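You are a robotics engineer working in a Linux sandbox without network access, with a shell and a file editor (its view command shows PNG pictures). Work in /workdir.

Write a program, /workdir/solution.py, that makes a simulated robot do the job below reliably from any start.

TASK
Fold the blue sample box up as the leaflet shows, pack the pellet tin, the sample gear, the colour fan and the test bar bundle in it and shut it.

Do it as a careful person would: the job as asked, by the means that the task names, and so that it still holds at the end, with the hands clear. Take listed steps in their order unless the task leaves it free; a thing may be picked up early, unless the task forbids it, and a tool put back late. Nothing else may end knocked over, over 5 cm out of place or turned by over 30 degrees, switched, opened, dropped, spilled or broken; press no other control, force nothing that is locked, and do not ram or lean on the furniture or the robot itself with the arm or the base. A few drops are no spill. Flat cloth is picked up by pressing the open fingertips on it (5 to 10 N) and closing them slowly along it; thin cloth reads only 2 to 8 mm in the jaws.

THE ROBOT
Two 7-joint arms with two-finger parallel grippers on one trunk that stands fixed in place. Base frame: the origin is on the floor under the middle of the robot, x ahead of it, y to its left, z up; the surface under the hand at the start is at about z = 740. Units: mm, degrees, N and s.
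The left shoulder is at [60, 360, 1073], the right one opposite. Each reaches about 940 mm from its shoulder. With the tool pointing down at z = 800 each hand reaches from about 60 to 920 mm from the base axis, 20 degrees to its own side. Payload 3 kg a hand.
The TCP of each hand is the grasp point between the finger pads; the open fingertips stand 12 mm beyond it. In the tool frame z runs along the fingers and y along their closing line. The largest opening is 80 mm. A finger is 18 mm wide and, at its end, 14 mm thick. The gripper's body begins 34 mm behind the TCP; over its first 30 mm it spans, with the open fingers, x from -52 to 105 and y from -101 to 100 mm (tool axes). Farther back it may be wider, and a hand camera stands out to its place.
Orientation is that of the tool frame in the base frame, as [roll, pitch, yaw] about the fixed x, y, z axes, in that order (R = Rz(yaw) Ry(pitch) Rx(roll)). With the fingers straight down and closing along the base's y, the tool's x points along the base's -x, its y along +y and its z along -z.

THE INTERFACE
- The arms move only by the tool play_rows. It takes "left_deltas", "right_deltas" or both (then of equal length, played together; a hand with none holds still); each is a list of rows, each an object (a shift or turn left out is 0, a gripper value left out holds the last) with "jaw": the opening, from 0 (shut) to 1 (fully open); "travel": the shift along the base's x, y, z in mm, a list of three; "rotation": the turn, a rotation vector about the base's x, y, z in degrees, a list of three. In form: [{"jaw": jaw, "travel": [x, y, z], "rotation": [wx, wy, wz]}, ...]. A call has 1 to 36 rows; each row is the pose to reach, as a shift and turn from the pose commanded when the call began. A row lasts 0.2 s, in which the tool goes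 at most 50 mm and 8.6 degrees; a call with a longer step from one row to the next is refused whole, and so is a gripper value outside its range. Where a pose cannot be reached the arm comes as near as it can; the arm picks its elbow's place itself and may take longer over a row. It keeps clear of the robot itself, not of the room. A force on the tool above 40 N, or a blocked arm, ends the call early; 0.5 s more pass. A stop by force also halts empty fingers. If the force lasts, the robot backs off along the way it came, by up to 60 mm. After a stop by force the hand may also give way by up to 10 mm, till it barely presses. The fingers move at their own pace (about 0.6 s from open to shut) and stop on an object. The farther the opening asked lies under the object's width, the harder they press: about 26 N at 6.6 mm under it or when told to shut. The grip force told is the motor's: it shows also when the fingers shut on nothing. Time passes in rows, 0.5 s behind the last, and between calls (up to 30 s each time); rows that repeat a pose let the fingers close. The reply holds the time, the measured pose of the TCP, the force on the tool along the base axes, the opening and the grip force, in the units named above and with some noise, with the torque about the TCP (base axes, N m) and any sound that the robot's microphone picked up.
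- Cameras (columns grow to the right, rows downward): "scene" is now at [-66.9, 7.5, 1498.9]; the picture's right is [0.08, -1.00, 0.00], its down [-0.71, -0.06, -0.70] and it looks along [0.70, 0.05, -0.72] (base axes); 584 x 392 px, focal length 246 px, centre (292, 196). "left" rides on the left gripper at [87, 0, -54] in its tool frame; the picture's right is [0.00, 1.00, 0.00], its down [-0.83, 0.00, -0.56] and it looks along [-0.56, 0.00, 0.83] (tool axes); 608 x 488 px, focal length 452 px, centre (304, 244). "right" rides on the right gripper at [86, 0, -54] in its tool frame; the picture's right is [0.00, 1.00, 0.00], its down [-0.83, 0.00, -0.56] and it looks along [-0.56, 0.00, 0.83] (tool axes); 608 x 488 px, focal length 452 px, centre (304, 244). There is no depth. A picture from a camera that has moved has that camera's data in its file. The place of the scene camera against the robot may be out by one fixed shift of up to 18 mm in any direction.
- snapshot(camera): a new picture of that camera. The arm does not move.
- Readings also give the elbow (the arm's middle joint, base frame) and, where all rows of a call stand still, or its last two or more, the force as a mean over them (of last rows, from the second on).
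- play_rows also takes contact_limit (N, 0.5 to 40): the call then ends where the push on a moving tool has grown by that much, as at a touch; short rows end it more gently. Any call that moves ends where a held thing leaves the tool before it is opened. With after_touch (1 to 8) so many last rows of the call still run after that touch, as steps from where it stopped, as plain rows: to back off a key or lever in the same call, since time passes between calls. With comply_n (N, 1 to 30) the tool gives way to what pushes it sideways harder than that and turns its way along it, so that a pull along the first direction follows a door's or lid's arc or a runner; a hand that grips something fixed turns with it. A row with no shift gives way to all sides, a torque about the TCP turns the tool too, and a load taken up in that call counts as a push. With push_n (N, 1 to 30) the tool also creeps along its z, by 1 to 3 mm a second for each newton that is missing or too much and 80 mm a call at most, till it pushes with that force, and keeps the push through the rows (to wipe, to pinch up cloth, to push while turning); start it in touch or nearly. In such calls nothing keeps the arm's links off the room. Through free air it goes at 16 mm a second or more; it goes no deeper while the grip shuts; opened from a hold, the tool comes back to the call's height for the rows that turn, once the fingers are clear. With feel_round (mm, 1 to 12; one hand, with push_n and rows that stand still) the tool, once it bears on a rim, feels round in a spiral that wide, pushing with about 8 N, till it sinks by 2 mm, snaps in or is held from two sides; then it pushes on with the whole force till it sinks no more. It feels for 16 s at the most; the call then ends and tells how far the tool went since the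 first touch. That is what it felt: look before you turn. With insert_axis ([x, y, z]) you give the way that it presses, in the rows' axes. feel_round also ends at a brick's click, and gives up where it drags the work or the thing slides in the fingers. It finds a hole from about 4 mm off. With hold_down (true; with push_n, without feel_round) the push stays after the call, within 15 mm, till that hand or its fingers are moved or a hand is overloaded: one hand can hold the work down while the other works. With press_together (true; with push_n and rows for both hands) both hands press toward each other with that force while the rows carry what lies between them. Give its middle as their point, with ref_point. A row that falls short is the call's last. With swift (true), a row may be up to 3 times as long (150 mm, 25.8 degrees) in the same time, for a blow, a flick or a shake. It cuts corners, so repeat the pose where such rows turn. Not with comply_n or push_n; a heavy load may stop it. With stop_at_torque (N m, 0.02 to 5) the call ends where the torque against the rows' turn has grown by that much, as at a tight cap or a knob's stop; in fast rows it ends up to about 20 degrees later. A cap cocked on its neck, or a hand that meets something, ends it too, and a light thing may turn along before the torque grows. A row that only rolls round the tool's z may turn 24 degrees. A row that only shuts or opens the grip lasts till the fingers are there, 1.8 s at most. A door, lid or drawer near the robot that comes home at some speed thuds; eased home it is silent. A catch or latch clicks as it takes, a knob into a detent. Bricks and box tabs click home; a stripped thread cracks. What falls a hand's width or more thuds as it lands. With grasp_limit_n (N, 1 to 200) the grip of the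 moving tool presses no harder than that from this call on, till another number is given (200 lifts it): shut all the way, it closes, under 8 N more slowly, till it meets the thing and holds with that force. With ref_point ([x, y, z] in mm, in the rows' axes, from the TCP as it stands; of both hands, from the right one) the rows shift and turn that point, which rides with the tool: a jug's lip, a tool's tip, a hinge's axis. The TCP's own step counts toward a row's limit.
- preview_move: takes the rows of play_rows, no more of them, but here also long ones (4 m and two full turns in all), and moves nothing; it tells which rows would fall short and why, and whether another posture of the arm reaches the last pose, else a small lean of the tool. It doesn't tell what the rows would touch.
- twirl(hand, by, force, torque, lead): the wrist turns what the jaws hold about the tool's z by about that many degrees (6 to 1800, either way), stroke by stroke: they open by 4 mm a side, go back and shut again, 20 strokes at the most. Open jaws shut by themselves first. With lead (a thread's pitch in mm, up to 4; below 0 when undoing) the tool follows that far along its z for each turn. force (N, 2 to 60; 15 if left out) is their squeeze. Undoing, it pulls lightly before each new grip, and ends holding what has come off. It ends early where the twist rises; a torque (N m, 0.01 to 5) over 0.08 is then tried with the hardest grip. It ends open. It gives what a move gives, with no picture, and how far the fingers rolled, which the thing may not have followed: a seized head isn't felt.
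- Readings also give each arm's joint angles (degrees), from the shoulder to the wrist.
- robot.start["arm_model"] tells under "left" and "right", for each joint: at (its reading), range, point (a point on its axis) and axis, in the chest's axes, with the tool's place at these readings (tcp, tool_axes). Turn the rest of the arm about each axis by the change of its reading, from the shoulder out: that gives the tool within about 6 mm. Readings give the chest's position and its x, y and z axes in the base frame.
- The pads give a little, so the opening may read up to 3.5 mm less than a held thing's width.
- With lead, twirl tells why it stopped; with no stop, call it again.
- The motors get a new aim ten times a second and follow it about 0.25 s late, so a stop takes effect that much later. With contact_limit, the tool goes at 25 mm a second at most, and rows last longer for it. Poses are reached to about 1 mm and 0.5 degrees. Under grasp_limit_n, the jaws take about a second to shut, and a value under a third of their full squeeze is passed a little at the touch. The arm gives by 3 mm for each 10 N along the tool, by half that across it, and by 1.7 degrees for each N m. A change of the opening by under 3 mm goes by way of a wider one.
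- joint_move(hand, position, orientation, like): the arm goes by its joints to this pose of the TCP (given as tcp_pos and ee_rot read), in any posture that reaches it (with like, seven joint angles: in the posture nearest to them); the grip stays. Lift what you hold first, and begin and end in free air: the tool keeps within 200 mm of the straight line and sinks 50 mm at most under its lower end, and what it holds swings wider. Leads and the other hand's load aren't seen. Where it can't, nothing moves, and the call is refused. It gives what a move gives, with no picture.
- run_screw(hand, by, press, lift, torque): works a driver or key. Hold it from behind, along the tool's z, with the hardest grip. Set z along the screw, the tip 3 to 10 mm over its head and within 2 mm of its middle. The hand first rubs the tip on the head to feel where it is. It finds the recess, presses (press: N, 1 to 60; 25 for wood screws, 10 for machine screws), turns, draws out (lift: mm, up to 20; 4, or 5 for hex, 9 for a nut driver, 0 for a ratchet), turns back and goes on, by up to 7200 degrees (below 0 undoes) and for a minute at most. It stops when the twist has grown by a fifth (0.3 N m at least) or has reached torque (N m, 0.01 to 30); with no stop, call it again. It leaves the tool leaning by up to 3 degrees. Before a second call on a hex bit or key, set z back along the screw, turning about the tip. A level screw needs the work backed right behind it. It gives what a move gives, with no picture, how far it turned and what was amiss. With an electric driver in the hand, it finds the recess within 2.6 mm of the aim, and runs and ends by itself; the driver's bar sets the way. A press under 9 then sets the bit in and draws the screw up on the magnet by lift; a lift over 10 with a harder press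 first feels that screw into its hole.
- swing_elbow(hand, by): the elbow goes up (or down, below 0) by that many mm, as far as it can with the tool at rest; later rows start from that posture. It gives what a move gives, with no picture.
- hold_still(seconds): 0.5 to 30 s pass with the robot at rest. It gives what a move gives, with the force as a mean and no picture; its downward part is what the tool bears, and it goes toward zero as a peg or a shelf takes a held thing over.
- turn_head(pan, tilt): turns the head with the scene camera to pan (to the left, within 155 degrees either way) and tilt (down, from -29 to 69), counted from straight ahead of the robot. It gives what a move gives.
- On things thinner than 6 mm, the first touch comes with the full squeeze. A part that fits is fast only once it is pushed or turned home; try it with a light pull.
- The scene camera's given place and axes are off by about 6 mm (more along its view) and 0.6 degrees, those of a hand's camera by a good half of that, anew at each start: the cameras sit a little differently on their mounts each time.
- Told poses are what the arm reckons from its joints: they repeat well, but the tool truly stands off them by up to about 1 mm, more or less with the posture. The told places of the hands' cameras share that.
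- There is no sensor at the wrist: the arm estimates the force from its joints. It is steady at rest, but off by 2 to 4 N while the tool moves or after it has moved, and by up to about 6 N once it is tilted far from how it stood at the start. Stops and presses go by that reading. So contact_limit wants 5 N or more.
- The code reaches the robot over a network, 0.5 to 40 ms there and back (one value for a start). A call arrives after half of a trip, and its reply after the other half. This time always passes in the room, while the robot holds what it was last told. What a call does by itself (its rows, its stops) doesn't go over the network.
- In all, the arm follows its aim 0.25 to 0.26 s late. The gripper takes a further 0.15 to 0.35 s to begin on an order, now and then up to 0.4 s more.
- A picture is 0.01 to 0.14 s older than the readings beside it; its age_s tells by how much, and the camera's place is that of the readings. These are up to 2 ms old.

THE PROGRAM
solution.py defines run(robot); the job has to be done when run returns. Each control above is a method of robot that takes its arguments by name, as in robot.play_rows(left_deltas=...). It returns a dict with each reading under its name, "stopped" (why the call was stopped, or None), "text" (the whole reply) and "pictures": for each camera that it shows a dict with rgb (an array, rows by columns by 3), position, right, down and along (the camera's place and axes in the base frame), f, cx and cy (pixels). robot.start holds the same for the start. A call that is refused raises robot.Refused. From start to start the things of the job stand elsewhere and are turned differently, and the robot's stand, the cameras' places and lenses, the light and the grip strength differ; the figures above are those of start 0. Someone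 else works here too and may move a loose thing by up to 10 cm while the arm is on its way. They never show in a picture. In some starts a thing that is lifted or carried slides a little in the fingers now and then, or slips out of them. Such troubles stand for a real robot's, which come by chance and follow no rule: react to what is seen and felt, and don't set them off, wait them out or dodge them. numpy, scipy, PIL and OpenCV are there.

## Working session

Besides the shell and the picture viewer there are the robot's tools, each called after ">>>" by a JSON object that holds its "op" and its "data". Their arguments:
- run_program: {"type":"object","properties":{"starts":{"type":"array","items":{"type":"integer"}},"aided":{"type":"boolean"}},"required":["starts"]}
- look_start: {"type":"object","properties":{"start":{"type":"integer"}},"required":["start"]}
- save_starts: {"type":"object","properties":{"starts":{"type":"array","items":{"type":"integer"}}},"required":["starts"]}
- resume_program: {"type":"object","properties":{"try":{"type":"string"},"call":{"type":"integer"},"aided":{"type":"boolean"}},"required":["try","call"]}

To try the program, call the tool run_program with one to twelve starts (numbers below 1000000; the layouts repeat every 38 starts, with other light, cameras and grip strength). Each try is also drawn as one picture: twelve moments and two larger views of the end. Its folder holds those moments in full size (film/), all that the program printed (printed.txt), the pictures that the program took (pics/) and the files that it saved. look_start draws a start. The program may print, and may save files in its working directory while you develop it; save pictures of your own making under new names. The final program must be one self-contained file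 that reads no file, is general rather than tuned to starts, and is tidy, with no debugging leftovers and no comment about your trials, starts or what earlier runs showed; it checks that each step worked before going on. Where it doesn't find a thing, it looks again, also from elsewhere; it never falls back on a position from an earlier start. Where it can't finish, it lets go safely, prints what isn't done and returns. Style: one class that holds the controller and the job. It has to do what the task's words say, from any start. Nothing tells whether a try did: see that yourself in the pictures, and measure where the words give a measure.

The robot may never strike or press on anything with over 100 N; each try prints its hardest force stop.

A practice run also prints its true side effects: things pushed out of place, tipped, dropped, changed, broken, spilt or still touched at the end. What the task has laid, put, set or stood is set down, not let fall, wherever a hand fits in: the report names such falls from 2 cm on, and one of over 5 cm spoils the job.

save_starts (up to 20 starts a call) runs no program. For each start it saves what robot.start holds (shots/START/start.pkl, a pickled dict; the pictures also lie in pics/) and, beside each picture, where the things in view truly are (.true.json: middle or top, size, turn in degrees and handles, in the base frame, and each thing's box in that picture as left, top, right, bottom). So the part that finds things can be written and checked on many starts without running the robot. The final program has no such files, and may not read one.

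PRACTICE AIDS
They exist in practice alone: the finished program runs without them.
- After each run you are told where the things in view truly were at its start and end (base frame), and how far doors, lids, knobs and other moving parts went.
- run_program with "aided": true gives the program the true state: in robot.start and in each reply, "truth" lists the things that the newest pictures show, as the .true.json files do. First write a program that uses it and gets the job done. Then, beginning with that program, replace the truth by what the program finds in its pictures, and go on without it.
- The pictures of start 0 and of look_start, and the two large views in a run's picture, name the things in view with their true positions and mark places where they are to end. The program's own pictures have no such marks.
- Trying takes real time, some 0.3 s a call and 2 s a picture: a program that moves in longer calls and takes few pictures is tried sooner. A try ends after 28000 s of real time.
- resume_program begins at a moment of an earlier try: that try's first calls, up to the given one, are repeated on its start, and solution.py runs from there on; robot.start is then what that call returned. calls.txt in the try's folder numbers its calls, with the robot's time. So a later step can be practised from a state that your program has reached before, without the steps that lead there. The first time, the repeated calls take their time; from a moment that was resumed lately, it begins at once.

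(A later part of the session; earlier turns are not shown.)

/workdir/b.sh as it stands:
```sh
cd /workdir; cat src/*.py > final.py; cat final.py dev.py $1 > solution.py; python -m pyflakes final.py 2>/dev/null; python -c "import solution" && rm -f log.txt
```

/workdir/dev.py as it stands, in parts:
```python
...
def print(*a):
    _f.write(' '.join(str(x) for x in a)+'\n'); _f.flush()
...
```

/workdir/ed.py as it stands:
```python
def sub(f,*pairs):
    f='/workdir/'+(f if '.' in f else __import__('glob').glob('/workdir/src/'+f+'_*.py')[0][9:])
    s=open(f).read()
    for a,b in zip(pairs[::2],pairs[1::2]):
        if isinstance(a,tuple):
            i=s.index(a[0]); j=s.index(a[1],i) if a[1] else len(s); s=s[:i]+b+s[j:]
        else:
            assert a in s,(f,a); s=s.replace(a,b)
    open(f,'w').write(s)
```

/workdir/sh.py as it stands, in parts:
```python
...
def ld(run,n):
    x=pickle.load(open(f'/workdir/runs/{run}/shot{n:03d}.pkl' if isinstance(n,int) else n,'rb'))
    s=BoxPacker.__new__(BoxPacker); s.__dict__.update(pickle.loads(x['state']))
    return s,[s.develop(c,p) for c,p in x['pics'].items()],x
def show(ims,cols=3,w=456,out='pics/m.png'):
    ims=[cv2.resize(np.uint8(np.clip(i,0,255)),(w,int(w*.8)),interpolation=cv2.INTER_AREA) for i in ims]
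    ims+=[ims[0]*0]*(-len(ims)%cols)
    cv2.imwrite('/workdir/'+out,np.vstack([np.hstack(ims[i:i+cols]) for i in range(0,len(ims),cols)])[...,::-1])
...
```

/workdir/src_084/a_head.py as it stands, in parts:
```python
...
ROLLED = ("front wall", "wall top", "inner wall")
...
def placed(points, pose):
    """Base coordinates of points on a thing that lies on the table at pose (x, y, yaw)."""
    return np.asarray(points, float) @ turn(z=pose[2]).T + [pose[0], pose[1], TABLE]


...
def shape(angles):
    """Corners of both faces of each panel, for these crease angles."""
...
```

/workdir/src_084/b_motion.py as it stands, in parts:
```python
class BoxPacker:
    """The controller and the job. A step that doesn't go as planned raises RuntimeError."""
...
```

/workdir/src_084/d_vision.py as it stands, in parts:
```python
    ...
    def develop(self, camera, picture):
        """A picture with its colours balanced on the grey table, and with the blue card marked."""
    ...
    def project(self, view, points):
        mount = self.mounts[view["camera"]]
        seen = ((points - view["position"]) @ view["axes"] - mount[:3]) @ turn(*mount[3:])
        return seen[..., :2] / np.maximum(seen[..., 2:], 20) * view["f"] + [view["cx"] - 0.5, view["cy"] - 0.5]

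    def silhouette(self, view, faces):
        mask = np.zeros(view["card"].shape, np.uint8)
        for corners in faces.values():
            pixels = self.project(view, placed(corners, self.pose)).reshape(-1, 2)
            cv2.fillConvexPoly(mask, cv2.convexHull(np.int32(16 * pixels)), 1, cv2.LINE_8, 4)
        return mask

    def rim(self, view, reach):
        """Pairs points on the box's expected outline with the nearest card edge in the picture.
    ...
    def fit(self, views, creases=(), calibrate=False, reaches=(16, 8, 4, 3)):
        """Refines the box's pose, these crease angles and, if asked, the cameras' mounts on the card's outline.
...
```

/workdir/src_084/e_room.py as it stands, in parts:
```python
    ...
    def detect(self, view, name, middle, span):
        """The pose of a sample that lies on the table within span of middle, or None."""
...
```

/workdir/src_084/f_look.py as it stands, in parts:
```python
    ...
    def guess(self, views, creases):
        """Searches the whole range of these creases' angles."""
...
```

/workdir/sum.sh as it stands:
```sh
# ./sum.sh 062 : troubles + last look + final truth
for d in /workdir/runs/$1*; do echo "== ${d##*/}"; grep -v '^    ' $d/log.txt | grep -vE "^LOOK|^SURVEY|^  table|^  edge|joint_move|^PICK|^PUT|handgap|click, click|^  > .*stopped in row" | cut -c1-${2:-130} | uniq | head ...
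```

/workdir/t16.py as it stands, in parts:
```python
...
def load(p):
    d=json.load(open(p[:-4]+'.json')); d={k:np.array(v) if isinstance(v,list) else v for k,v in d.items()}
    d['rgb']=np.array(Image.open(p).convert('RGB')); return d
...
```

>>> {"op": "run_program", "data": {"starts": [105,106,107,108,109,110,111,112,114,115,116,117], "aided": true}}

```text
start 105: the program ran to its end; ended at 864 s after 407 calls; force stops 0; side effects: none; picture: runs/085_start105/film.png
truly, at the start (base frame, mm): blue sample box middle [663.0, 106.0, 741.0], turned -6.0 degrees; pellet tin middle [558.0, -281.0, 749.0], turned -65.0 degrees; blue sample box inside top [663.0, 108.0, 743.0], turned -6.0 degrees; sample gear middle [732.0, -174.0, 748.0], turned -147.0 degrees; colour fan middle [495.0, 438.0, 748.0], turned 93.0 degrees; test bar bundle middle [869.0, 430.0, 748.0], turned 93.0 degrees; blue sample box inner wall middle [646.0, -63.0, 741.0], turned to -0.0 degrees (shut 90.0, open 0.0); blue sample box wall top middle [649.0, -35.0, 741.0], turned to -0.0 degrees (shut 90.0, open 0.0); blue sample box left front ear middle [535.0, 6.0, 741.0], turned to -0.0 degrees (shut 90.0, open 0.0); blue sample box front wall middle [652.0, -6.0, 741.0], turned to -0.0 degrees (shut 90.0, open 0.0); blue sample box left lid wing middle [579.0, 338.0, 741.0], turned to 0.0 degrees (shut 90.0, open 0.0); blue sample box left back ear middle [558.0, 229.0, 741.0], turned to 0.0 degrees (shut 90.0, open 0.0); blue sample box right front ear middle [768.0, -18.0, 741.0], turned to -0.0 degrees (shut 90.0, open 0.0); blue sample box left side middle [547.0, 118.0, 741.0], turned to 0.0 degrees (shut 90.0, open 0.0); blue sample box lid middle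 [685.0, 324.0, 741.0], turned to 0.0 degrees (shut 90.0, open 0.0); blue sample box back wall middle [675.0, 218.0, 741.0], turned to -0.0 degrees (shut 90.0, open 0.0)
truly, at the end (base frame, mm): 
truly, parts that move: blue sample box inner wall turns from 90 (shut) to 0 (open) degrees: -0 at the start, -0 to 111.5 on the way, 91.3 at the end; blue sample box wall top turns from 90 (shut) to 0 (open) degrees: -0 at the start, -0.1 to 98.1 on the way, 87.8 at the end; blue sample box left front ear turns from 90 (shut) to 0 (open) degrees: -0 at the start, -53.3 to 154.4 on the way, 89.6 at the end; blue sample box front wall turns from 90 (shut) to 0 (open) degrees: -0 at the start, -0 to 90.5 on the way, 89.4 at the end; blue sample box left lid wing turns from 90 (shut) to 0 (open) degrees: 0 at the start, -0.1 to 162.1 on the way, 96.4 at the end; blue sample box left back ear turns from 90 (shut) to 0 (open) degrees: 0 at the start, -57.9 to 157.8 on the way, 89.5 at the end; blue sample box right front ear turns from 90 (shut) to 0 (open) degrees: -0 at the start, -53.5 to 156.4 on the way, 89.6 at the end; blue sample box left side turns from 90 (shut) to 0 (open) degrees: 0 at the start, -0.1 to 154.5 on the way, 89.7 at the end

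start 106: the program ran to its end; ended at 851 s after 380 calls; force stops 0; side effects: none; picture: runs/085_start106/film.png
truly, at the start (base frame, mm): blue sample box middle [572.0, -90.0, 741.0], turned -9.0 degrees; pellet tin middle [516.0, -336.0, 749.0], turned -167.0 degrees; blue sample box inside top [572.0, -88.0, 743.0], turned -9.0 degrees; sample gear middle [432.0, -472.0, 748.0], turned 121.0 degrees; colour fan middle [408.0, 228.0, 748.0], turned -98.0 degrees; test bar bundle middle [568.0, 374.0, 748.0], turned 26.0 degrees; blue sample box inner wall middle [547.0, -257.0, 741.0], turned to -0.0 degrees (shut 90.0, open 0.0); blue sample box lid middle [605.0, 127.0, 741.0], turned to 0.0 degrees (shut 90.0, open 0.0); blue sample box wall top middle [551.0, -229.0, 741.0], turned to -0.0 degrees (shut 90.0, open 0.0); blue sample box right lid wing middle [711.0, 114.0, 741.0], turned to 0.0 degrees (shut 90.0, open 0.0); blue sample box lid flap middle [620.0, 228.0, 741.0], turned to 0.0 degrees (shut 90.0, open 0.0); blue sample box front wall middle [555.0, -201.0, 741.0], turned to -0.0 degrees (shut 90.0, open 0.0); blue sample box left front ear middle [439.0, -183.0, 741.0], turned to -0.0 degrees (shut 90.0, open 0.0); blue sample box back wall middle [589.0, 21.0, 741.0], turned to -0.0 degrees (shut 90.0, open 0.0); blue sample box left lid wing middle [500.0, 146.0, 741.0], turned to 0.0 degrees (shut 90.0, open 0.0); blue sample box right back ear middle [704.0, 3.0, 741.0], turned to 0.0 degrees (shut 90.0, open 0.0)
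truly, at the end (base frame, mm): blue sample box middle [502.0, 8.0, 741.0], turned 3.0 degrees; blue sample box inside top [502.0, 10.0, 743.0], turned 3.0 degrees
truly, parts that move: blue sample box inner wall turns from 90 (shut) to 0 (open) degrees: -0 at the start, -0 to 112.2 on the way, 89.6 at the end; blue sample box lid turns from 90 (shut) to 0 (open) degrees: 0 at the start, -0.4 to 94.6 on the way, 94.6 at the end; blue sample box wall top turns from 90 (shut) to 0 (open) degrees: -0 at the start, -0.1 to 99.2 on the way, 89.6 at the end; blue sample box right lid wing turns from 90 (shut) to 0 (open) degrees: 0 at the start, 0 to 162.6 on the way, 96.6 at the end; blue sample box lid flap turns from 90 (shut) to 0 (open) degrees: 0 at the start, 0 to 103.8 on the way, 85.1 at the end; blue sample box front wall turns from 90 (shut) to 0 (open) degrees: -0 at the start, -0 to 90.5 on the way, 89.4 at the end; blue sample box left front ear turns from 90 (shut) to 0 (open) degrees: -0 at the start, -52.5 to 155.9 on the way, 89.6 at the end; blue sample box back wall turns from 90 (shut) to 0 (open) degrees: -0 at the start, -1 to 90.6 on the way, 87.7 at the end

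start 107: the program ran to its end; ended at 839 s after 391 calls; force stops 0; side effects: none; picture: runs/085_start107/film.png
truly, at the start (base frame, mm): blue sample box middle [667.0, -35.0, 741.0], turned 31.0 degrees; pellet tin middle [617.0, -287.0, 749.0], turned 4.0 degrees; blue sample box inside top [666.0, -34.0, 743.0], turned 31.0 degrees; sample gear middle [486.0, -230.0, 748.0], turned 148.0 degrees; colour fan middle [555.0, 403.0, 748.0], turned -134.0 degrees; test bar bundle middle [671.0, 375.0, 748.0], turned -102.0 degrees; blue sample box lid flap middle [503.0, 241.0, 741.0], turned to 0.0 degrees (shut 90.0, open 0.0); blue sample box lid middle [555.0, 153.0, 741.0], turned to 0.0 degrees (shut 90.0, open 0.0); blue sample box right lid wing middle [645.0, 211.0, 741.0], turned to 0.0 degrees (shut 90.0, open 0.0); blue sample box left side middle [567.0, -95.0, 741.0], turned to 0.0 degrees (shut 90.0, open 0.0); blue sample box left front ear middle [624.0, -192.0, 741.0], turned to -0.0 degrees (shut 90.0, open 0.0); blue sample box left lid wing middle [462.0, 101.0, 741.0], turned to 0.0 degrees (shut 90.0, open 0.0); blue sample box left back ear middle [510.0, 1.0, 741.0], turned to 0.0 degrees (shut 90.0, open 0.0); blue sample box back wall middle [610.0, 61.0, 741.0], turned to -0.0 degrees (shut 90.0, open 0.0); blue sample box right back ear middle [711.0, 121.0, 741.0], turned to 0.0 degrees (shut 90.0, open 0.0); blue sample box front wall middle [725.0, -132.0, 741.0], turned to -0.0 degrees (shut 90.0, open 0.0)
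truly, at the end (base frame, mm): 
truly, parts that move: blue sample box lid flap turns from 90 (shut) to 0 (open) degrees: 0 at the start, 0 to 103.8 on the way, 85.5 at the end; blue sample box lid turns from 90 (shut) to 0 (open) degrees: 0 at the start, -0.4 to 94.3 on the way, 94.3 at the end; blue sample box right lid wing turns from 90 (shut) to 0 (open) degrees: 0 at the start, -0.1 to 161 on the way, 95.8 at the end; blue sample box left side turns from 90 (shut) to 0 (open) degrees: 0 at the start, -0.1 to 154.4 on the way, 89.8 at the end; blue sample box left front ear turns from 90 (shut) to 0 (open) degrees: -0 at the start, -52.3 to 158.2 on the way, 89.6 at the end; blue sample box left lid wing turns from 90 (shut) to 0 (open) degrees: 0 at the start, -0.2 to 162.5 on the way, 96.7 at the end; blue sample box left back ear turns from 90 (shut) to 0 (open) degrees: 0 at the start, -57.6 to 159.3 on the way, 93.2 at the end; blue sample box back wall turns from 90 (shut) to 0 (open) degrees: -0 at the start, -0.3 to 90.6 on the way, 88 at the end

start 108: the program ran to its end; ended at 818 s after 375 calls; force stops 0; side effects: none; picture: runs/085_start108/film.png
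truly, at the start (base frame, mm): blue sample box middle [617.0, -140.0, 741.0], turned 15.0 degrees; pellet tin middle [706.0, -424.0, 749.0], turned 20.0 degrees; blue sample box inside top [617.0, -139.0, 743.0], turned 15.0 degrees; sample gear middle [463.0, -390.0, 748.0], turned 58.0 degrees; colour fan middle [699.0, 349.0, 748.0], turned 80.0 degrees; test bar bundle middle [771.0, 148.0, 748.0], turned 41.0 degrees; blue sample box left front ear middle [533.0, -279.0, 741.0], turned to -0.0 degrees (shut 90.0, open 0.0); blue sample box lid middle [562.0, 72.0, 741.0], turned to 0.0 degrees (shut 90.0, open 0.0); blue sample box lid flap middle [535.0, 171.0, 741.0], turned to 0.0 degrees (shut 90.0, open 0.0); blue sample box right lid wing middle [664.0, 102.0, 741.0], turned to 0.0 degrees (shut 90.0, open 0.0); blue sample box left side middle [504.0, -170.0, 741.0], turned to 0.0 degrees (shut 90.0, open 0.0); blue sample box left lid wing middle [457.0, 48.0, 741.0], turned to 0.0 degrees (shut 90.0, open 0.0); blue sample box wall top middle [653.0, -277.0, 741.0], turned to -0.0 degrees (shut 90.0, open 0.0); blue sample box inner wall middle [660.0, -304.0, 741.0], turned to -0.0 degrees (shut 90.0, open 0.0); blue sample box back wall middle [589.0, -32.0, 741.0], turned to -0.0 degrees (shut 90.0, open 0.0); blue sample box front wall middle [646.0, -249.0, 741.0], turned to -0.0 degrees (shut 90.0, open 0.0)
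truly, at the end (base frame, mm): blue sample box inside top [512.0, 11.0, 743.0], turned 4.0 degrees
truly, parts that move: blue sample box left front ear turns from 90 (shut) to 0 (open) degrees: -0 at the start, -53 to 156.5 on the way, 89.6 at the end; blue sample box lid turns from 90 (shut) to 0 (open) degrees: 0 at the start, -0.2 to 94.5 on the way, 94.5 at the end; blue sample box lid flap turns from 90 (shut) to 0 (open) degrees: 0 at the start, 0 to 103.9 on the way, 85.3 at the end; blue sample box right lid wing turns from 90 (shut) to 0 (open) degrees: 0 at the start, 0 to 162.1 on the way, 96.5 at the end; blue sample box left side turns from 90 (shut) to 0 (open) degrees: 0 at the start, 0 to 154.5 on the way, 89.7 at the end; blue sample box left lid wing turns from 90 (shut) to 0 (open) degrees: 0 at the start, -0.2 to 162.1 on the way, 96.5 at the end; blue sample box wall top turns from 90 (shut) to 0 (open) degrees: -0 at the start, -0.2 to 99 on the way, 89.2 at the end; blue sample box inner wall turns from 90 (shut) to 0 (open) degrees: -0 at the start, -0 to 109.3 on the way, 90 at the end

start 109: the program ran to its end; ended at 860 s after 407 calls; force stops 0; side effects: none; picture: runs/085_start109/film.png
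truly, at the start (base frame, mm): blue sample box middle [649.0, 9.0, 741.0], turned -11.0 degrees; pellet tin middle [690.0, -294.0, 749.0], turned -109.0 degrees; blue sample box inside top [650.0, 11.0, 743.0], turned -11.0 degrees; sample gear middle [564.0, -274.0, 748.0], turned 106.0 degrees; colour fan middle [552.0, 353.0, 748.0], turned -121.0 degrees; test bar bundle middle [748.0, 428.0, 748.0], turned -107.0 degrees; blue sample box left lid wing middle [585.0, 248.0, 741.0], turned to 0.0 degrees (shut 90.0, open 0.0); blue sample box inner wall middle [618.0, -157.0, 741.0], turned to -0.0 degrees (shut 90.0, open 0.0); blue sample box wall top middle [624.0, -130.0, 741.0], turned to -0.0 degrees (shut 90.0, open 0.0); blue sample box front wall middle [629.0, -101.0, 741.0], turned to -0.0 degrees (shut 90.0, open 0.0); blue sample box left back ear middle [555.0, 141.0, 741.0], turned to 0.0 degrees (shut 90.0, open 0.0); blue sample box right front ear middle [744.0, -123.0, 741.0], turned to -0.0 degrees (shut 90.0, open 0.0); blue sample box lid flap middle [709.0, 325.0, 741.0], turned to 0.0 degrees (shut 90.0, open 0.0); blue sample box lid middle [690.0, 225.0, 741.0], turned to 0.0 degrees (shut 90.0, open 0.0); blue sample box left front ear middle [514.0, -80.0, 741.0], turned to -0.0 degrees (shut 90.0, open 0.0); blue sample box back wall middle [670.0, 120.0, 741.0], turned to -0.0 degrees (shut 90.0, open 0.0)
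truly, at the end (base frame, mm): 
truly, parts that move: blue sample box left lid wing turns from 90 (shut) to 0 (open) degrees: 0 at the start, -0.4 to 162.6 on the way, 96.7 at the end; blue sample box inner wall turns from 90 (shut) to 0 (open) degrees: -0 at the start, -0 to 111.5 on the way, 90.4 at the end; blue sample box wall top turns from 90 (shut) to 0 (open) degrees: -0 at the start, -0.1 to 98.6 on the way, 88.9 at the end; blue sample box front wall turns from 90 (shut) to 0 (open) degrees: -0 at the start, -0 to 90.5 on the way, 89.4 at the end; blue sample box left back ear turns from 90 (shut) to 0 (open) degrees: 0 at the start, -57.9 to 158.7 on the way, 90.6 at the end; blue sample box right front ear turns from 90 (shut) to 0 (open) degrees: -0 at the start, -55.6 to 157.4 on the way, 89.6 at the end; blue sample box lid flap turns from 90 (shut) to 0 (open) degrees: 0 at the start, 0 to 104.1 on the way, 85.3 at the end; blue sample box lid turns from 90 (shut) to 0 (open) degrees: 0 at the start, -0.2 to 94.3 on the way, 94.3 at the end

start 110: the program ran to its end; ended at 830 s after 380 calls; force stops 0; side effects: none; picture: runs/085_start110/film.png
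truly, at the start (base frame, mm): blue sample box middle [501.0, -25.0, 741.0], turned -10.0 degrees; pellet tin middle [512.0, -294.0, 749.0], turned 150.0 degrees; blue sample box inside top [501.0, -23.0, 743.0], turned -10.0 degrees; sample gear middle [422.0, -341.0, 748.0], turned -7.0 degrees; colour fan middle [380.0, 318.0, 748.0], turned 101.0 degrees; test bar bundle middle [596.0, 424.0, 748.0], turned -85.0 degrees; blue sample box inner wall middle [470.0, -192.0, 741.0], turned to -0.0 degrees (shut 90.0, open 0.0); blue sample box wall top middle [475.0, -164.0, 741.0], turned to -0.0 degrees (shut 90.0, open 0.0); blue sample box front wall middle [481.0, -135.0, 741.0], turned to -0.0 degrees (shut 90.0, open 0.0); blue sample box right front ear middle [596.0, -156.0, 741.0], turned to -0.0 degrees (shut 90.0, open 0.0); blue sample box lid middle [540.0, 191.0, 741.0], turned to 0.0 degrees (shut 90.0, open 0.0); blue sample box lid flap middle [559.0, 292.0, 741.0], turned to 0.0 degrees (shut 90.0, open 0.0); blue sample box right lid wing middle [646.0, 175.0, 741.0], turned to 0.0 degrees (shut 90.0, open 0.0); blue sample box right side middle [616.0, -46.0, 741.0], turned to 0.0 degrees (shut 90.0, open 0.0); blue sample box left front ear middle [365.0, -114.0, 741.0], turned to -0.0 degrees (shut 90.0, open 0.0); blue sample box left lid wing middle [436.0, 213.0, 741.0], turned to 0.0 degrees (shut 90.0, open 0.0)
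truly, at the end (base frame, mm): blue sample box middle [457.0, 10.0, 741.0], turned 2.0 degrees
truly, parts that move: blue sample box inner wall turns from 90 (shut) to 0 (open) degrees: -0 at the start, -0 to 111.3 on the way, 89.9 at the end; blue sample box wall top turns from 90 (shut) to 0 (open) degrees: -0 at the start, -0.1 to 99.3 on the way, 89.3 at the end; blue sample box front wall turns from 90 (shut) to 0 (open) degrees: -0 at the start, -0.3 to 90.5 on the way, 89.4 at the end; blue sample box right front ear turns from 90 (shut) to 0 (open) degrees: -0 at the start, -57.1 to 158.3 on the way, 89.6 at the end; blue sample box lid turns from 90 (shut) to 0 (open) degrees: 0 at the start, -0.4 to 94.4 on the way, 94.4 at the end; blue sample box lid flap turns from 90 (shut) to 0 (open) degrees: 0 at the start, 0 to 104.9 on the way, 85.4 at the end; blue sample box right lid wing turns from 90 (shut) to 0 (open) degrees: 0 at the start, -0.1 to 163.3 on the way, 97.1 at the end; blue sample box right side turns from 90 (shut) to 0 (open) degrees: 0 at the start, -0.1 to 154.2 on the way, 90.4 at the end

start 111: the program ran to its end; ended at 821 s after 363 calls; force stops 0; side effects: none; picture: runs/085_start111/film.png
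truly, at the start (base frame, mm): blue sample box middle [550.0, -38.0, 741.0], turned -4.0 degrees; pellet tin middle [578.0, -322.0, 749.0], turned -131.0 degrees; blue sample box inside top [550.0, -37.0, 743.0], turned -4.0 degrees; sample gear middle [651.0, -425.0, 748.0], turned 154.0 degrees; colour fan middle [658.0, 387.0, 748.0], turned 57.0 degrees; test bar bundle middle [522.0, 367.0, 748.0], turned -136.0 degrees; blue sample box inner wall middle [538.0, -208.0, 741.0], turned to -0.0 degrees (shut 90.0, open 0.0); blue sample box wall top middle [540.0, -179.0, 741.0], turned to -0.0 degrees (shut 90.0, open 0.0); blue sample box lid flap middle [571.0, 283.0, 741.0], turned to 0.0 degrees (shut 90.0, open 0.0); blue sample box front wall middle [542.0, -150.0, 741.0], turned to -0.0 degrees (shut 90.0, open 0.0); blue sample box lid middle [564.0, 180.0, 741.0], turned to 0.0 degrees (shut 90.0, open 0.0); blue sample box left front ear middle [425.0, -143.0, 741.0], turned to -0.0 degrees (shut 90.0, open 0.0); blue sample box right lid wing middle [671.0, 177.0, 741.0], turned to 0.0 degrees (shut 90.0, open 0.0); blue sample box right front ear middle [659.0, -158.0, 741.0], turned to -0.0 degrees (shut 90.0, open 0.0); blue sample box left lid wing middle [458.0, 191.0, 741.0], turned to 0.0 degrees (shut 90.0, open 0.0); blue sample box back wall middle [557.0, 74.0, 741.0], turned to -0.0 degrees (shut 90.0, open 0.0)
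truly, at the end (base frame, mm): blue sample box middle [512.0, 10.0, 741.0], turned 1.0 degrees
truly, parts that move: blue sample box inner wall turns from 90 (shut) to 0 (open) degrees: -0 at the start, -0 to 112.5 on the way, 90.2 at the end; blue sample box wall top turns from 90 (shut) to 0 (open) degrees: -0 at the start, -0 to 99.4 on the way, 89 at the end; blue sample box lid flap turns from 90 (shut) to 0 (open) degrees: 0 at the start, 0 to 104 on the way, 85.1 at the end; blue sample box front wall turns from 90 (shut) to 0 (open) degrees: -0 at the start, -0 to 90.5 on the way, 89.4 at the end; blue sample box lid turns from 90 (shut) to 0 (open) degrees: 0 at the start, -0.6 to 94.6 on the way, 94.6 at the end; blue sample box left front ear turns from 90 (shut) to 0 (open) degrees: -0 at the start, -52.9 to 156.5 on the way, 89.6 at the end; blue sample box right lid wing turns from 90 (shut) to 0 (open) degrees: 0 at the start, -0.1 to 161.7 on the way, 96.2 at the end; blue sample box right front ear turns from 90 (shut) to 0 (open) degrees: -0 at the start, -56.6 to 158 on the way, 89.6 at the end

start 112: the program ran to its end; ended at 782 s after 358 calls; force stops 0; side effects: none; picture: runs/085_start112/film.png
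truly, at the start (base frame, mm): blue sample box middle [607.0, 82.0, 741.0], turned 9.0 degrees; pellet tin middle [610.0, -198.0, 749.0], turned -112.0 degrees; blue sample box inside top [607.0, 83.0, 743.0], turned 9.0 degrees; sample gear middle [670.0, -313.0, 748.0], turned 43.0 degrees; colour fan middle [543.0, 497.0, 748.0], turned 124.0 degrees; test bar bundle middle [760.0, 473.0, 748.0], turned -167.0 degrees; blue sample box inner wall middle [633.0, -86.0, 741.0], turned to -0.0 degrees (shut 90.0, open 0.0); blue sample box left lid wing middle [467.0, 285.0, 741.0], turned to 0.0 degrees (shut 90.0, open 0.0); blue sample box wall top middle [628.0, -58.0, 741.0], turned to -0.0 degrees (shut 90.0, open 0.0); blue sample box lid middle [573.0, 298.0, 741.0], turned to 0.0 degrees (shut 90.0, open 0.0); blue sample box front wall middle [624.0, -29.0, 741.0], turned to -0.0 degrees (shut 90.0, open 0.0); blue sample box left front ear middle [508.0, -47.0, 741.0], turned to -0.0 degrees (shut 90.0, open 0.0); blue sample box left back ear middle [474.0, 174.0, 741.0], turned to 0.0 degrees (shut 90.0, open 0.0); blue sample box back wall middle [590.0, 193.0, 741.0], turned to -0.0 degrees (shut 90.0, open 0.0); blue sample box lid flap middle [558.0, 400.0, 741.0], turned to 0.0 degrees (shut 90.0, open 0.0); blue sample box right lid wing middle [678.0, 318.0, 741.0], turned to 0.0 degrees (shut 90.0, open 0.0)
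truly, at the end (base frame, mm): 
truly, parts that move: blue sample box inner wall turns from 90 (shut) to 0 (open) degrees: -0 at the start, -0 to 112.7 on the way, 90.5 at the end; blue sample box left lid wing turns from 90 (shut) to 0 (open) degrees: 0 at the start, 0 to 163.5 on the way, 97.3 at the end; blue sample box wall top turns from 90 (shut) to 0 (open) degrees: -0 at the start, -0.1 to 100.3 on the way, 88.7 at the end; blue sample box lid turns from 90 (shut) to 0 (open) degrees: 0 at the start, -0.5 to 94.6 on the way, 94.6 at the end; blue sample box front wall turns from 90 (shut) to 0 (open) degrees: -0 at the start, -0.1 to 90.5 on the way, 89.4 at the end; blue sample box left front ear turns from 90 (shut) to 0 (open) degrees: -0 at the start, -52.2 to 156.6 on the way, 89.6 at the end; blue sample box left back ear turns from 90 (shut) to 0 (open) degrees: 0 at the start, -58.1 to 158.1 on the way, 89.6 at the end; blue sample box back wall turns from 90 (shut) to 0 (open) degrees: -0 at the start, -1 to 90.6 on the way, 87.7 at the end

start 114: the program ran to its end; ended at 839 s after 396 calls; force stops 0; side effects: none; picture: runs/085_start114/film.png
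truly, at the start (base frame, mm): blue sample box middle [618.0, 35.0, 741.0], turned 16.0 degrees; pellet tin middle [589.0, -271.0, 749.0], turned -36.0 degrees; blue sample box inside top [617.0, 37.0, 743.0], turned 16.0 degrees; sample gear middle [726.0, -230.0, 748.0], turned 174.0 degrees; colour fan middle [639.0, 438.0, 748.0], turned -140.0 degrees; test bar bundle middle [752.0, 361.0, 748.0], turned -43.0 degrees; blue sample box left front ear middle [536.0, -105.0, 741.0], turned to -0.0 degrees (shut 90.0, open 0.0); blue sample box inner wall middle [664.0, -128.0, 741.0], turned to 0.0 degrees (shut 90.0, open 0.0); blue sample box wall top middle [657.0, -100.0, 741.0], turned to -0.0 degrees (shut 90.0, open 0.0); blue sample box front wall middle [649.0, -73.0, 741.0], turned to -0.0 degrees (shut 90.0, open 0.0); blue sample box left lid wing middle [454.0, 220.0, 741.0], turned to 0.0 degrees (shut 90.0, open 0.0); blue sample box left side middle [505.0, 3.0, 741.0], turned to 0.0 degrees (shut 90.0, open 0.0); blue sample box lid flap middle [530.0, 345.0, 741.0], turned to 0.0 degrees (shut 90.0, open 0.0); blue sample box lid middle [558.0, 246.0, 741.0], turned to 0.0 degrees (shut 90.0, open 0.0); blue sample box right front ear middle [761.0, -41.0, 741.0], turned to -0.0 degrees (shut 90.0, open 0.0); blue sample box left back ear middle [475.0, 111.0, 741.0], turned to 0.0 degrees (shut 90.0, open 0.0)
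truly, at the end (base frame, mm): blue sample box middle [601.0, 17.0, 741.0], turned 4.0 degrees
truly, parts that move: blue sample box left front ear turns from 90 (shut) to 0 (open) degrees: -0 at the start, -52 to 155.9 on the way, 89.6 at the end; blue sample box inner wall turns from 90 (shut) to 0 (open) degrees: 0 at the start, 0 to 110.4 on the way, 90.1 at the end; blue sample box wall top turns from 90 (shut) to 0 (open) degrees: -0 at the start, -0 to 99.5 on the way, 89.1 at the end; blue sample box front wall turns from 90 (shut) to 0 (open) degrees: -0 at the start, -0.1 to 90.5 on the way, 89.4 at the end; blue sample box left lid wing turns from 90 (shut) to 0 (open) degrees: 0 at the start, -0.2 to 162.1 on the way, 96.5 at the end; blue sample box left side turns from 90 (shut) to 0 (open) degrees: 0 at the start, -0.1 to 154.2 on the way, 89.7 at the end; blue sample box lid flap turns from 90 (shut) to 0 (open) degrees: 0 at the start, 0 to 104.2 on the way, 85.1 at the end; blue sample box lid turns from 90 (shut) to 0 (open) degrees: 0 at the start, -0.3 to 94.6 on the way, 94.6 at the end

start 115: the program ran to its end; ended at 823 s after 376 calls; force stops 0; side effects: none; picture: runs/085_start115/film.png
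truly, at the start (base frame, mm): blue sample box middle [583.0, -43.0, 741.0], turned -9.0 degrees; pellet tin middle [528.0, -331.0, 749.0], turned 38.0 degrees; blue sample box inside top [584.0, -42.0, 743.0], turned -9.0 degrees; sample gear middle [747.0, -253.0, 748.0], turned -10.0 degrees; colour fan middle [467.0, 320.0, 748.0], turned 172.0 degrees; test bar bundle middle [750.0, 389.0, 748.0], turned 115.0 degrees; blue sample box inner wall middle [555.0, -211.0, 741.0], turned to -0.0 degrees (shut 90.0, open 0.0); blue sample box wall top middle [560.0, -183.0, 741.0], turned to -0.0 degrees (shut 90.0, open 0.0); blue sample box front wall middle [565.0, -154.0, 741.0], turned to -0.0 degrees (shut 90.0, open 0.0); blue sample box right front ear middle [680.0, -174.0, 741.0], turned to -0.0 degrees (shut 90.0, open 0.0); blue sample box left front ear middle [449.0, -135.0, 741.0], turned to -0.0 degrees (shut 90.0, open 0.0); blue sample box lid middle [619.0, 173.0, 741.0], turned to 0.0 degrees (shut 90.0, open 0.0); blue sample box left lid wing middle [515.0, 194.0, 741.0], turned to 0.0 degrees (shut 90.0, open 0.0); blue sample box lid flap middle [636.0, 274.0, 741.0], turned to 0.0 degrees (shut 90.0, open 0.0); blue sample box right side middle [699.0, -63.0, 741.0], turned to 0.0 degrees (shut 90.0, open 0.0); blue sample box back wall middle [602.0, 67.0, 741.0], turned to -0.0 degrees (shut 90.0, open 0.0)
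truly, at the end (base frame, mm): 
truly, parts that move: blue sample box inner wall turns from 90 (shut) to 0 (open) degrees: -0 at the start, -0 to 108.3 on the way, 89.6 at the end; blue sample box wall top turns from 90 (shut) to 0 (open) degrees: -0 at the start, -0.1 to 98.9 on the way, 89.6 at the end; blue sample box front wall turns from 90 (shut) to 0 (open) degrees: -0 at the start, -0 to 90.5 on the way, 89.4 at the end; blue sample box right front ear turns from 90 (shut) to 0 (open) degrees: -0 at the start, -54.9 to 155.9 on the way, 89.6 at the end; blue sample box left front ear turns from 90 (shut) to 0 (open) degrees: -0 at the start, -52.3 to 156.9 on the way, 89.6 at the end; blue sample box lid turns from 90 (shut) to 0 (open) degrees: 0 at the start, -0.6 to 94.6 on the way, 94.6 at the end; blue sample box left lid wing turns from 90 (shut) to 0 (open) degrees: 0 at the start, -0.1 to 162.2 on the way, 96.5 at the end; blue sample box lid flap turns from 90 (shut) to 0 (open) degrees: 0 at the start, -0.1 to 103.8 on the way, 85.2 at the end

start 116: the program ran to its end; ended at 824 s after 368 calls; force stops 0; side effects: none; picture: runs/085_start116/film.png
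truly, at the start (base frame, mm): blue sample box middle [649.0, -116.0, 741.0], turned 22.0 degrees; pellet tin middle [486.0, -369.0, 749.0], turned 80.0 degrees; blue sample box inside top [648.0, -114.0, 743.0], turned 22.0 degrees; sample gear middle [752.0, -430.0, 748.0], turned 95.0 degrees; colour fan middle [627.0, 333.0, 748.0], turned -12.0 degrees; test bar bundle middle [489.0, 279.0, 748.0], turned -143.0 degrees; blue sample box right lid wing middle [664.0, 131.0, 741.0], turned to 0.0 degrees (shut 90.0, open 0.0); blue sample box lid flap middle [528.0, 182.0, 741.0], turned to 0.0 degrees (shut 90.0, open 0.0); blue sample box lid middle [566.0, 88.0, 741.0], turned to 0.0 degrees (shut 90.0, open 0.0); blue sample box left front ear middle [583.0, -264.0, 741.0], turned to -0.0 degrees (shut 90.0, open 0.0); blue sample box left side middle [540.0, -160.0, 741.0], turned to 0.0 degrees (shut 90.0, open 0.0); blue sample box right back ear middle [715.0, 32.0, 741.0], turned to 0.0 degrees (shut 90.0, open 0.0); blue sample box back wall middle [607.0, -12.0, 741.0], turned to -0.0 degrees (shut 90.0, open 0.0); blue sample box left lid wing middle [466.0, 50.0, 741.0], turned to 0.0 degrees (shut 90.0, open 0.0); blue sample box left back ear middle [499.0, -56.0, 741.0], turned to 0.0 degrees (shut 90.0, open 0.0); blue sample box front wall middle [691.0, -220.0, 741.0], turned to -0.0 degrees (shut 90.0, open 0.0)
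truly, at the end (base frame, mm): blue sample box middle [553.0, 7.0, 741.0], turned 2.0 degrees
truly, parts that move: blue sample box right lid wing turns from 90 (shut) to 0 (open) degrees: 0 at the start, -0.1 to 160.2 on the way, 95.2 at the end; blue sample box lid flap turns from 90 (shut) to 0 (open) degrees: 0 at the start, -0.1 to 103.2 on the way, 85 at the end; blue sample box lid turns from 90 (shut) to 0 (open) degrees: 0 at the start, -0.4 to 94.6 on the way, 94.6 at the end; blue sample box left front ear turns from 90 (shut) to 0 (open) degrees: -0 at the start, -53.2 to 157 on the way, 89.6 at the end; blue sample box left side turns from 90 (shut) to 0 (open) degrees: 0 at the start, -0.1 to 154.7 on the way, 89.6 at the end; blue sample box right back ear turns from 90 (shut) to 0 (open) degrees: 0 at the start, -54.8 to 158.5 on the way, 89.9 at the end; blue sample box back wall turns from 90 (shut) to 0 (open) degrees: -0 at the start, -0.8 to 90.6 on the way, 87.7 at the end; blue sample box left lid wing turns from 90 (shut) to 0 (open) degrees: 0 at the start, -0.2 to 161.1 on the way, 95.8 at the end

start 117: the program ran to its end; ended at 837 s after 399 calls; force stops 0; side effects: none; picture: runs/085_start117/film.png
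truly, at the start (base frame, mm): blue sample box middle [680.0, -79.0, 741.0], turned 5.0 degrees; pellet tin middle [551.0, -295.0, 749.0], turned -156.0 degrees; blue sample box inside top [680.0, -77.0, 743.0], turned 5.0 degrees; sample gear middle [585.0, -383.0, 748.0], turned -81.0 degrees; colour fan middle [760.0, 390.0, 748.0], turned -156.0 degrees; test bar bundle middle [882.0, 208.0, 748.0], turned -41.0 degrees; blue sample box left lid wing middle [554.0, 133.0, 741.0], turned to 0.0 degrees (shut 90.0, open 0.0); blue sample box lid flap middle [652.0, 242.0, 741.0], turned to 0.0 degrees (shut 90.0, open 0.0); blue sample box lid middle [661.0, 139.0, 741.0], turned to 0.0 degrees (shut 90.0, open 0.0); blue sample box left front ear middle [573.0, -201.0, 741.0], turned to -0.0 degrees (shut 90.0, open 0.0); blue sample box inner wall middle [694.0, -248.0, 741.0], turned to -0.0 degrees (shut 90.0, open 0.0); blue sample box left back ear middle [553.0, 22.0, 741.0], turned to 0.0 degrees (shut 90.0, open 0.0); blue sample box wall top middle [692.0, -220.0, 741.0], turned to -0.0 degrees (shut 90.0, open 0.0); blue sample box front wall middle [689.0, -191.0, 741.0], turned to -0.0 degrees (shut 90.0, open 0.0); blue sample box back wall middle [670.0, 33.0, 741.0], turned to -0.0 degrees (shut 90.0, open 0.0); blue sample box right lid wing middle [767.0, 152.0, 741.0], turned to 0.0 degrees (shut 90.0, open 0.0)
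truly, at the end (base frame, mm): blue sample box middle [602.0, 9.0, 741.0], turned 3.0 degrees
truly, parts that move: blue sample box left lid wing turns from 90 (shut) to 0 (open) degrees: 0 at the start, -0.3 to 162.7 on the way, 96.8 at the end; blue sample box lid flap turns from 90 (shut) to 0 (open) degrees: 0 at the start, 0 to 102.1 on the way, 85.1 at the end; blue sample box lid turns from 90 (shut) to 0 (open) degrees: 0 at the start, -2.7 to 94.6 on the way, 94.6 at the end; blue sample box left front ear turns from 90 (shut) to 0 (open) degrees: -0 at the start, -52.9 to 155.6 on the way, 89.6 at the end; blue sample box inner wall turns from 90 (shut) to 0 (open) degrees: -0 at the start, -0 to 109.8 on the way, 90.1 at the end; blue sample box left back ear turns from 90 (shut) to 0 (open) degrees: 0 at the start, -58.4 to 157.2 on the way, 89.5 at the end; blue sample box wall top turns from 90 (shut) to 0 (open) degrees: -0 at the start, -0.1 to 98.6 on the way, 89.1 at the end; blue sample box front wall turns from 90 (shut) to 0 (open) degrees: -0 at the start, -0 to 90.5 on the way, 89.4 at the end
```

```bash
cd /workdir; ./sum.sh 085 | grep -v '^[0-9]*:' | grep -v "^ NS" | cut -c1-110; grep -h LOOK runs/08[45]*/log.txt | grep -o "q0\.[0-9]*" | sort | head -12 | tr '\n' ' '
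```

```text
== 085_start105
The box is folded, packed and shut.
== 085_start106
The box is folded, packed and shut.
== 085_start107
The box is folded, packed and shut.
== 085_start108
The box is folded, packed and shut.
== 085_start109
Interrupted: stopped in row 26 (left hand): the held thing left the tool; the commanded pose is now the measur
The box is folded, packed and shut.
== 085_start110
The box is folded, packed and shut.
== 085_start111
The box is folded, packed and shut.
== 085_start112
The box is folded, packed and shut.
== 085_start114
The box is folded, packed and shut.
== 085_start115
The box is folded, packed and shut.
== 085_start116
Interrupted: stopped in row 34 (left hand): the held thing left the tool; the commanded pose is now the measur
The box is folded, packed and shut.
== 085_start117
Interrupted: the sample gear wasn't where it had been seen
The box is folded, packed and shut.
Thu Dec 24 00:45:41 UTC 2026
q0.36 q0.40 q0.46 q0.50 q0.51 q0.51 q0.57 q0.58 q0.58 q0.62 q0.63 q0.67 
```

```bash
cd /workdir && grep LOOK runs/08[45]*/log.txt | grep "q0\.[345]" | cut -c6-210; cat sh.py
```

```text
084_start133/log.txt:LOOK 125 257s far front ear near front ear 450.3,6.6,4.9 box -0.4,0.5,-0.1 q0.58 NS=90/86 FS=89/86 NFE=90/93 FFE=93/94 NBE=-31/-32 FBE=-29/-30
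084_start133/log.txt:LOOK 171 364s front wall 449.7,7.4,4.9 box 0.0,0.6,-0.0 q0.46 NS=90/86 FS=88/85 NFE=90/93 FFE=93/93 NBE=93/93 FBE=95/94 FW=10/23 WT=70/51
084_start133/log.txt:LOOK 212 461s near wing 452.3,7.3,4.7 box -0.1,0.7,-0.0 q0.51 NS=95/90 FS=93/90 NFE=90/90 FFE=93/90 NBE=93/92 FBE=95/94 FW=89/89 WT=82/91 IW=97/88 NW=102/98
084_start133/log.txt:LOOK 234 505s far wing 452.8,8.6,5.2 box 0.1,0.4,-0.0 q0.58 NS=94/90 FS=93/90 NFE=90/90 FFE=93/90 NBE=93/92 FBE=95/94 FW=89/89 WT=82/91 IW=97/88 NW=102/98 FWi=101/97
084_start133/log.txt:LOOK 257 550s flap 453.4,7.6,5.1 box 0.2,0.5,-0.0 q0.40 NS=95/90 FS=93/90 NFE=90/90 FFE=93/90 NBE=93/92 FBE=95/94 FW=90/89 WT=82/91 IW=97/88 FL=63/60 NW=102/98 FWi=101/97
084_start133/log.txt:LOOK 277 596s back wall 455.9,7.5,4.5 box -0.7,0.5,-0.1 q0.50 NS=93/89 FS=94/90 NFE=90/90 FFE=93/90 NBE=93/92 FBE=95/94 FW=88/89 WT=82/91 IW=97/88 BW=40/40 FL=60/59 NW=100/98 FWi=102/9
084_start133/log.txt:LOOK 299 634s 455.7,5.1,4.6 box -0.6,3.0,-0.1 q0.57 NS=93/89 FS=94/90 NFE=90/90 FFE=93/90 NBE=93/92 FBE=95/94 FW=92/89 WT=82/91 IW=97/88 BW=39/40 FL=55/59 NW=104/98 FWi=100/97
084_start133/log.txt:LOOK 324 676s 454.3,7.0,4.2 box -0.3,0.9,-0.1 q0.36 NS=93/89 FS=94/90 NFE=90/90 FFE=93/90 NBE=93/92 FBE=95/94 FW=88/89 WT=82/91 IW=97/88 BW=39/40 FL=59/59 NW=102/98 FWi=101/97
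084_start133/log.txt:LOOK 373 767s 454.5,6.8,4.4 box -0.6,1.1,-0.2 q0.51 NS=93/89 FS=94/90 NFE=90/90 FFE=93/90 NBE=93/92 FBE=95/94 FW=88/89 WT=82/91 IW=97/88 BW=39/40 FL=59/59 NW=99/98 FWi=101/97
# offline access to shots: s,V,x=ld('061_start12',15); show([...])
import pickle,sys,glob,importlib,final,numpy as np,cv2
from final import *
np.set_printoptions(precision=1,suppress=True,linewidth=200)
def ld(run,n):
    x=pickle.load(open(f'/workdir/runs/{run}/shot{n:03d}.pkl' if isinstance(n,int) else n,'rb'))
    s=BoxPacker.__new__(BoxPacker); s.__dict__.update(pickle.loads(x['state']))
    return s,[s.develop(c,p) for c,p in x['pics'].items()],x
def show(ims,cols=3,w=456,out='pics/m.png'):
    ims=[cv2.resize(np.uint8(np.clip(i,0,255)),(w,int(w*.8)),interpolation=cv2.INTER_AREA) for i in ims]
    ims+=[ims[0]*0]*(-len(ims)%cols)
    cv2.imwrite('/workdir/'+out,np.vstack([np.hstack(ims[i:i+cols]) for i in range(0,len(ims),cols)])[...,::-1])
if __name__=='__main__':
    I=[]
    for a in sys.argv[1:]:
        if 'start' in a: run=a
        else: I+=[p['rgb'] for p in ld(run,int(a))[2]['pics'].values()]
    show(I)
```

```bash
cd /workdir && ls runs/084_start133/shot3*.pkl | tr '\n' ' ' | sed 's/runs.084_start133.//g'; cat > t17.py <<'EOF'
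from sh import *
I=[]
for n in sys.argv[2:]:
    s,V,x=ld(sys.argv[1],int(n)); s.guess(V,x['changed'] or ()); s.fit(V,reaches=(24,12,6))
    cr=[name for name, angle in s.angles.items() if name in x['changed'] or (angle > 3 and name not in ROLLED[1:] and not name.endswith("ear"))]
    print(n,(s.fit(V,cr,reaches=(10,5,3))*100).round(), [w*100 for w in s.white.values()])
    for v in V:
        im=np.uint8(np.clip(v['rgb'],0,255)).copy(); im[v['card']>.5]//=np.uint8([2,1,1])
        cv2.drawContours(im,cv2.findContours(s.silhouette(v,shape(s.angles)),cv2.RETR_LIST,1)[0],-1,(255,0,0),1)
        w=s.rim(v,2.5)[0]; c=placed(np.concatenate([f.reshape(-1,3) for f in shape(s.angles).values()]),s.pose)
        for p in w@s.project(v,c): cv2.circle(im,tuple(np.int32(p)),2,(0,255,0),-1)
        I.append(im)
show(I)
EOF
python t17.py 084_start133 324
```

```text
shot302.pkl shot304.pkl shot306.pkl shot308.pkl shot316.pkl shot321.pkl shot324.pkl shot327.pkl shot329.pkl shot331.pkl shot340.pkl shot345.pkl shot348.pkl shot351.pkl shot353.pkl shot355.pkl shot364.pkl shot370.pkl shot373.pkl 324 [73. 36.] [array([112.5,  97.7,  89.6], dtype=float32), array([115.7,  96.6,  87.7], dtype=float32), array([113.4,  97.4,  88.9], dtype=float32)]
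```

View /workdir/pics/m.png

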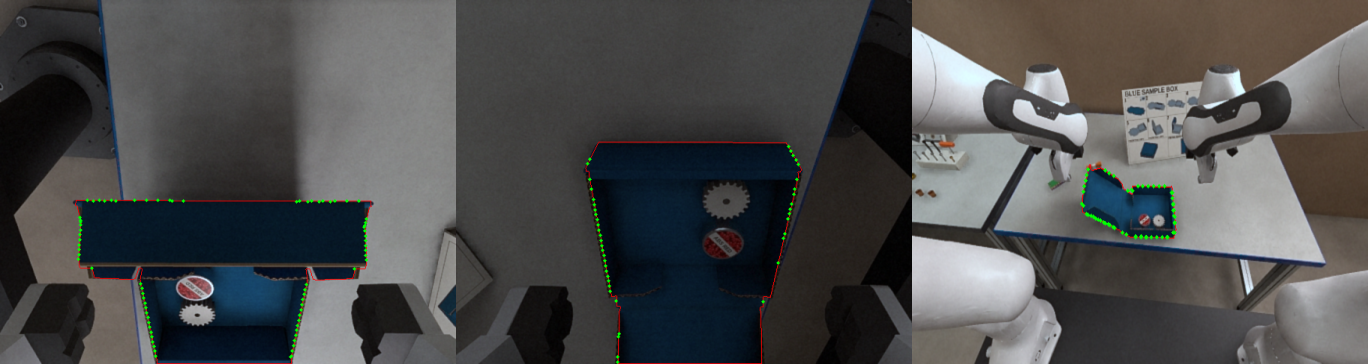

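```bash
cd /workdir && python - <<'EOF'
from ed import sub
sub('d', '''        grey = rgb[(rgb.min(2)''', '''        rgb *= np.clip(110 / np.percentile(rgb[..., 1], 75), 1, 2.5)
        grey = rgb[(rgb.min(2)''', '''"""A picture with its colours balanced on the grey table, and with the blue card marked."""''',
'''"""A picture, brightened if dark, with its colours balanced on the grey table and the blue card marked."""''')
EOF
./b.sh; cat > t18.py <<'EOF'
import os; os.environ['OMP_NUM_THREADS']=os.environ['OPENBLAS_NUM_THREADS']='1'
import pickle,sys,glob,numpy as np,cv2,importlib
cv2.setNumThreads(1)
from multiprocessing import Pool
MODS=[importlib.import_module(m) for m in sys.argv[1].split(',')]
def one(f):
    x=pickle.load(open(f,'rb')); out=[]
    br=min(np.percentile(p['rgb'][...,1],75) for p in x['pics'].values())
    if br>100 or x['by'] not in('look','pick','carry'): return None
    for F in MODS:
        s=F.BoxPacker.__new__(F.BoxPacker); s.__dict__.update(pickle.loads(x['state'])); s.lid_side=1
        V=[s.develop(c,p) for c,p in x['pics'].items()]; r={}
        if x['by']=='look':
            ch=x['changed'] or (); s.guess(V,ch); b=s.pose; s.fit(V,reaches=(24,12,6))
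            if np.abs(s.pose-b).max()>4: s.guess(V,ch)
            cr=[n for n,a in s.angles.items() if n in ch or (a>3 and n not in F.ROLLED[1:] and not n.endswith("ear"))]
            r['q']=s.fit(V,cr,reaches=(10,5,3)).min()
            if x['tpose'] is not None: r['e']=np.linalg.norm((s.pose-x['tpose'])[:2])
        hit=bad=0
        for n in s.items:
            if n in x['truth']:
                for v in V:
                    p=s.detect(v,n,s.items[n],150)
                    if p is not None:
                        ok=np.linalg.norm(p[:2]-x['truth'][n]['centre'][:2])<20; hit+=ok; bad+=not ok
        r.update(hit=hit,bad=bad); out.append(r)
    return f,br,out
if __name__=='__main__':
    fs=sorted(sum([glob.glob(f'runs/{a}*/shot*.pkl') for a in sys.argv[2:]],[]))
    R=[r for r in Pool(2).map(one,fs,8) if r]; pickle.dump(R,open('/tmp/R.pkl','wb'))
    print(len(fs),len(R),np.percentile([r[1] for r in R],[0,5,25,50]))
    for i in range(len(MODS)):
        g=lambda k:np.array([r[2][i][k] for r in R if k in r[2][i]])
        print('q',np.percentile(g('q'),[0,2,10,50]).round(2),'e',np.percentile(g('e'),[50,90,98,100]).round(2),'hit',g('hit').sum(),'bad',g('bad').sum(),[r[0][5:] for r in R if r[2][i]['bad']][:12])
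EOF
time python t18.py final_084,final 084 085
```

```text
1137 108 [32. 58. 67. 75.]
q [0.31 0.34 0.39 0.63] e [0.83 1.9  2.44 3.02] hit 280 bad 1 ['084_start100/shot109.pkl']
q [0.66 0.69 0.73 0.79] e [0.67 1.53 2.17 2.2 ] hit 281 bad 1 ['084_start100/shot109.pkl']
real	0m48.179s
user	1m28.601s
sys	0m3.522s
```

```bash
cd /workdir && python t18.py final_084,final 07 2>&1 | tail -5; python - <<'EOF'
from sh import *
s,V,x=ld('084_start100',109); print(x['by'])
for n in s.items:
    print(n,s.items[n],x['truth'][n]['centre'],[s.detect(v,n,s.items[n],150) for v in V])
EOF
```

```text
1111 95 [54.  65.1 80.5 88. ]
q [0.04 0.06 0.7  0.8 ] e [ 0.54  1.26 39.58 39.76] hit 220 bad 0 []
q [0.04 0.07 0.69 0.81] e [ 0.54  1.26 39.32 39.44] hit 221 bad 0 []
look
pellet tin [ 480.4 -343.    33.7] [480.0, -342.0, 749.0] [None, None, array([ 480.7, -343.1,   35. ])]
sample gear [ 711.3 -207.3    0. ] [709.0, -208.0, 748.0] [None, None, array([ 621.3, -197.3,    0. ])]
colour fan [506.3 549.2  94.1] [505.0, 546.0, 748.0] [None, None, array([506.1, 549.2,  95. ])]
test bar bundle [658.3 426.2  26.6] [658.0, 425.0, 748.0] [None, None, array([652.9, 424.9,  29.6])]
```

```bash
cd /workdir && cp final.py final_086.py && rm -rf src_086 && cp -r src src_086; ls pics | tr '\n' ' '; ls runs | head -8 | tr '\n' ' '; ls runs/00[1-3]*/pics/*.png | tr '\n' ' '
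```

```text
all.png m.png o.png 002_start0 003_start0 004_start0 005_start0 006_start0 007_start0 008_start0 009_start0 runs/002_start0/pics/000_left.png runs/002_start0/pics/000_right.png runs/002_start0/pics/000_scene.png runs/002_start0/pics/003_left.png runs/002_start0/pics/006_left.png runs/002_start0/pics/008_left.png runs/002_start0/pics/010_left.png runs/002_start0/pics/012_left.png runs/002_start0/pics/015_left.png runs/002_start0/pics/016_scene.png runs/002_start0/pics/018_left.png runs/002_start0/pics/020_left.png runs/002_start0/pics/023_left.png runs/002_start0/pics/025_left.png runs/003_start0/pics/000_left.png runs/003_start0/pics/000_right.png runs/003_start0/pics/000_scene.png runs/003_start0/pics/023_right.png runs/003_start0/pics/024_scene.png runs/003_start0/pics/040_right.png runs/003_start0/pics/042_right.png runs/003_start0/pics/043_scene.png 
```

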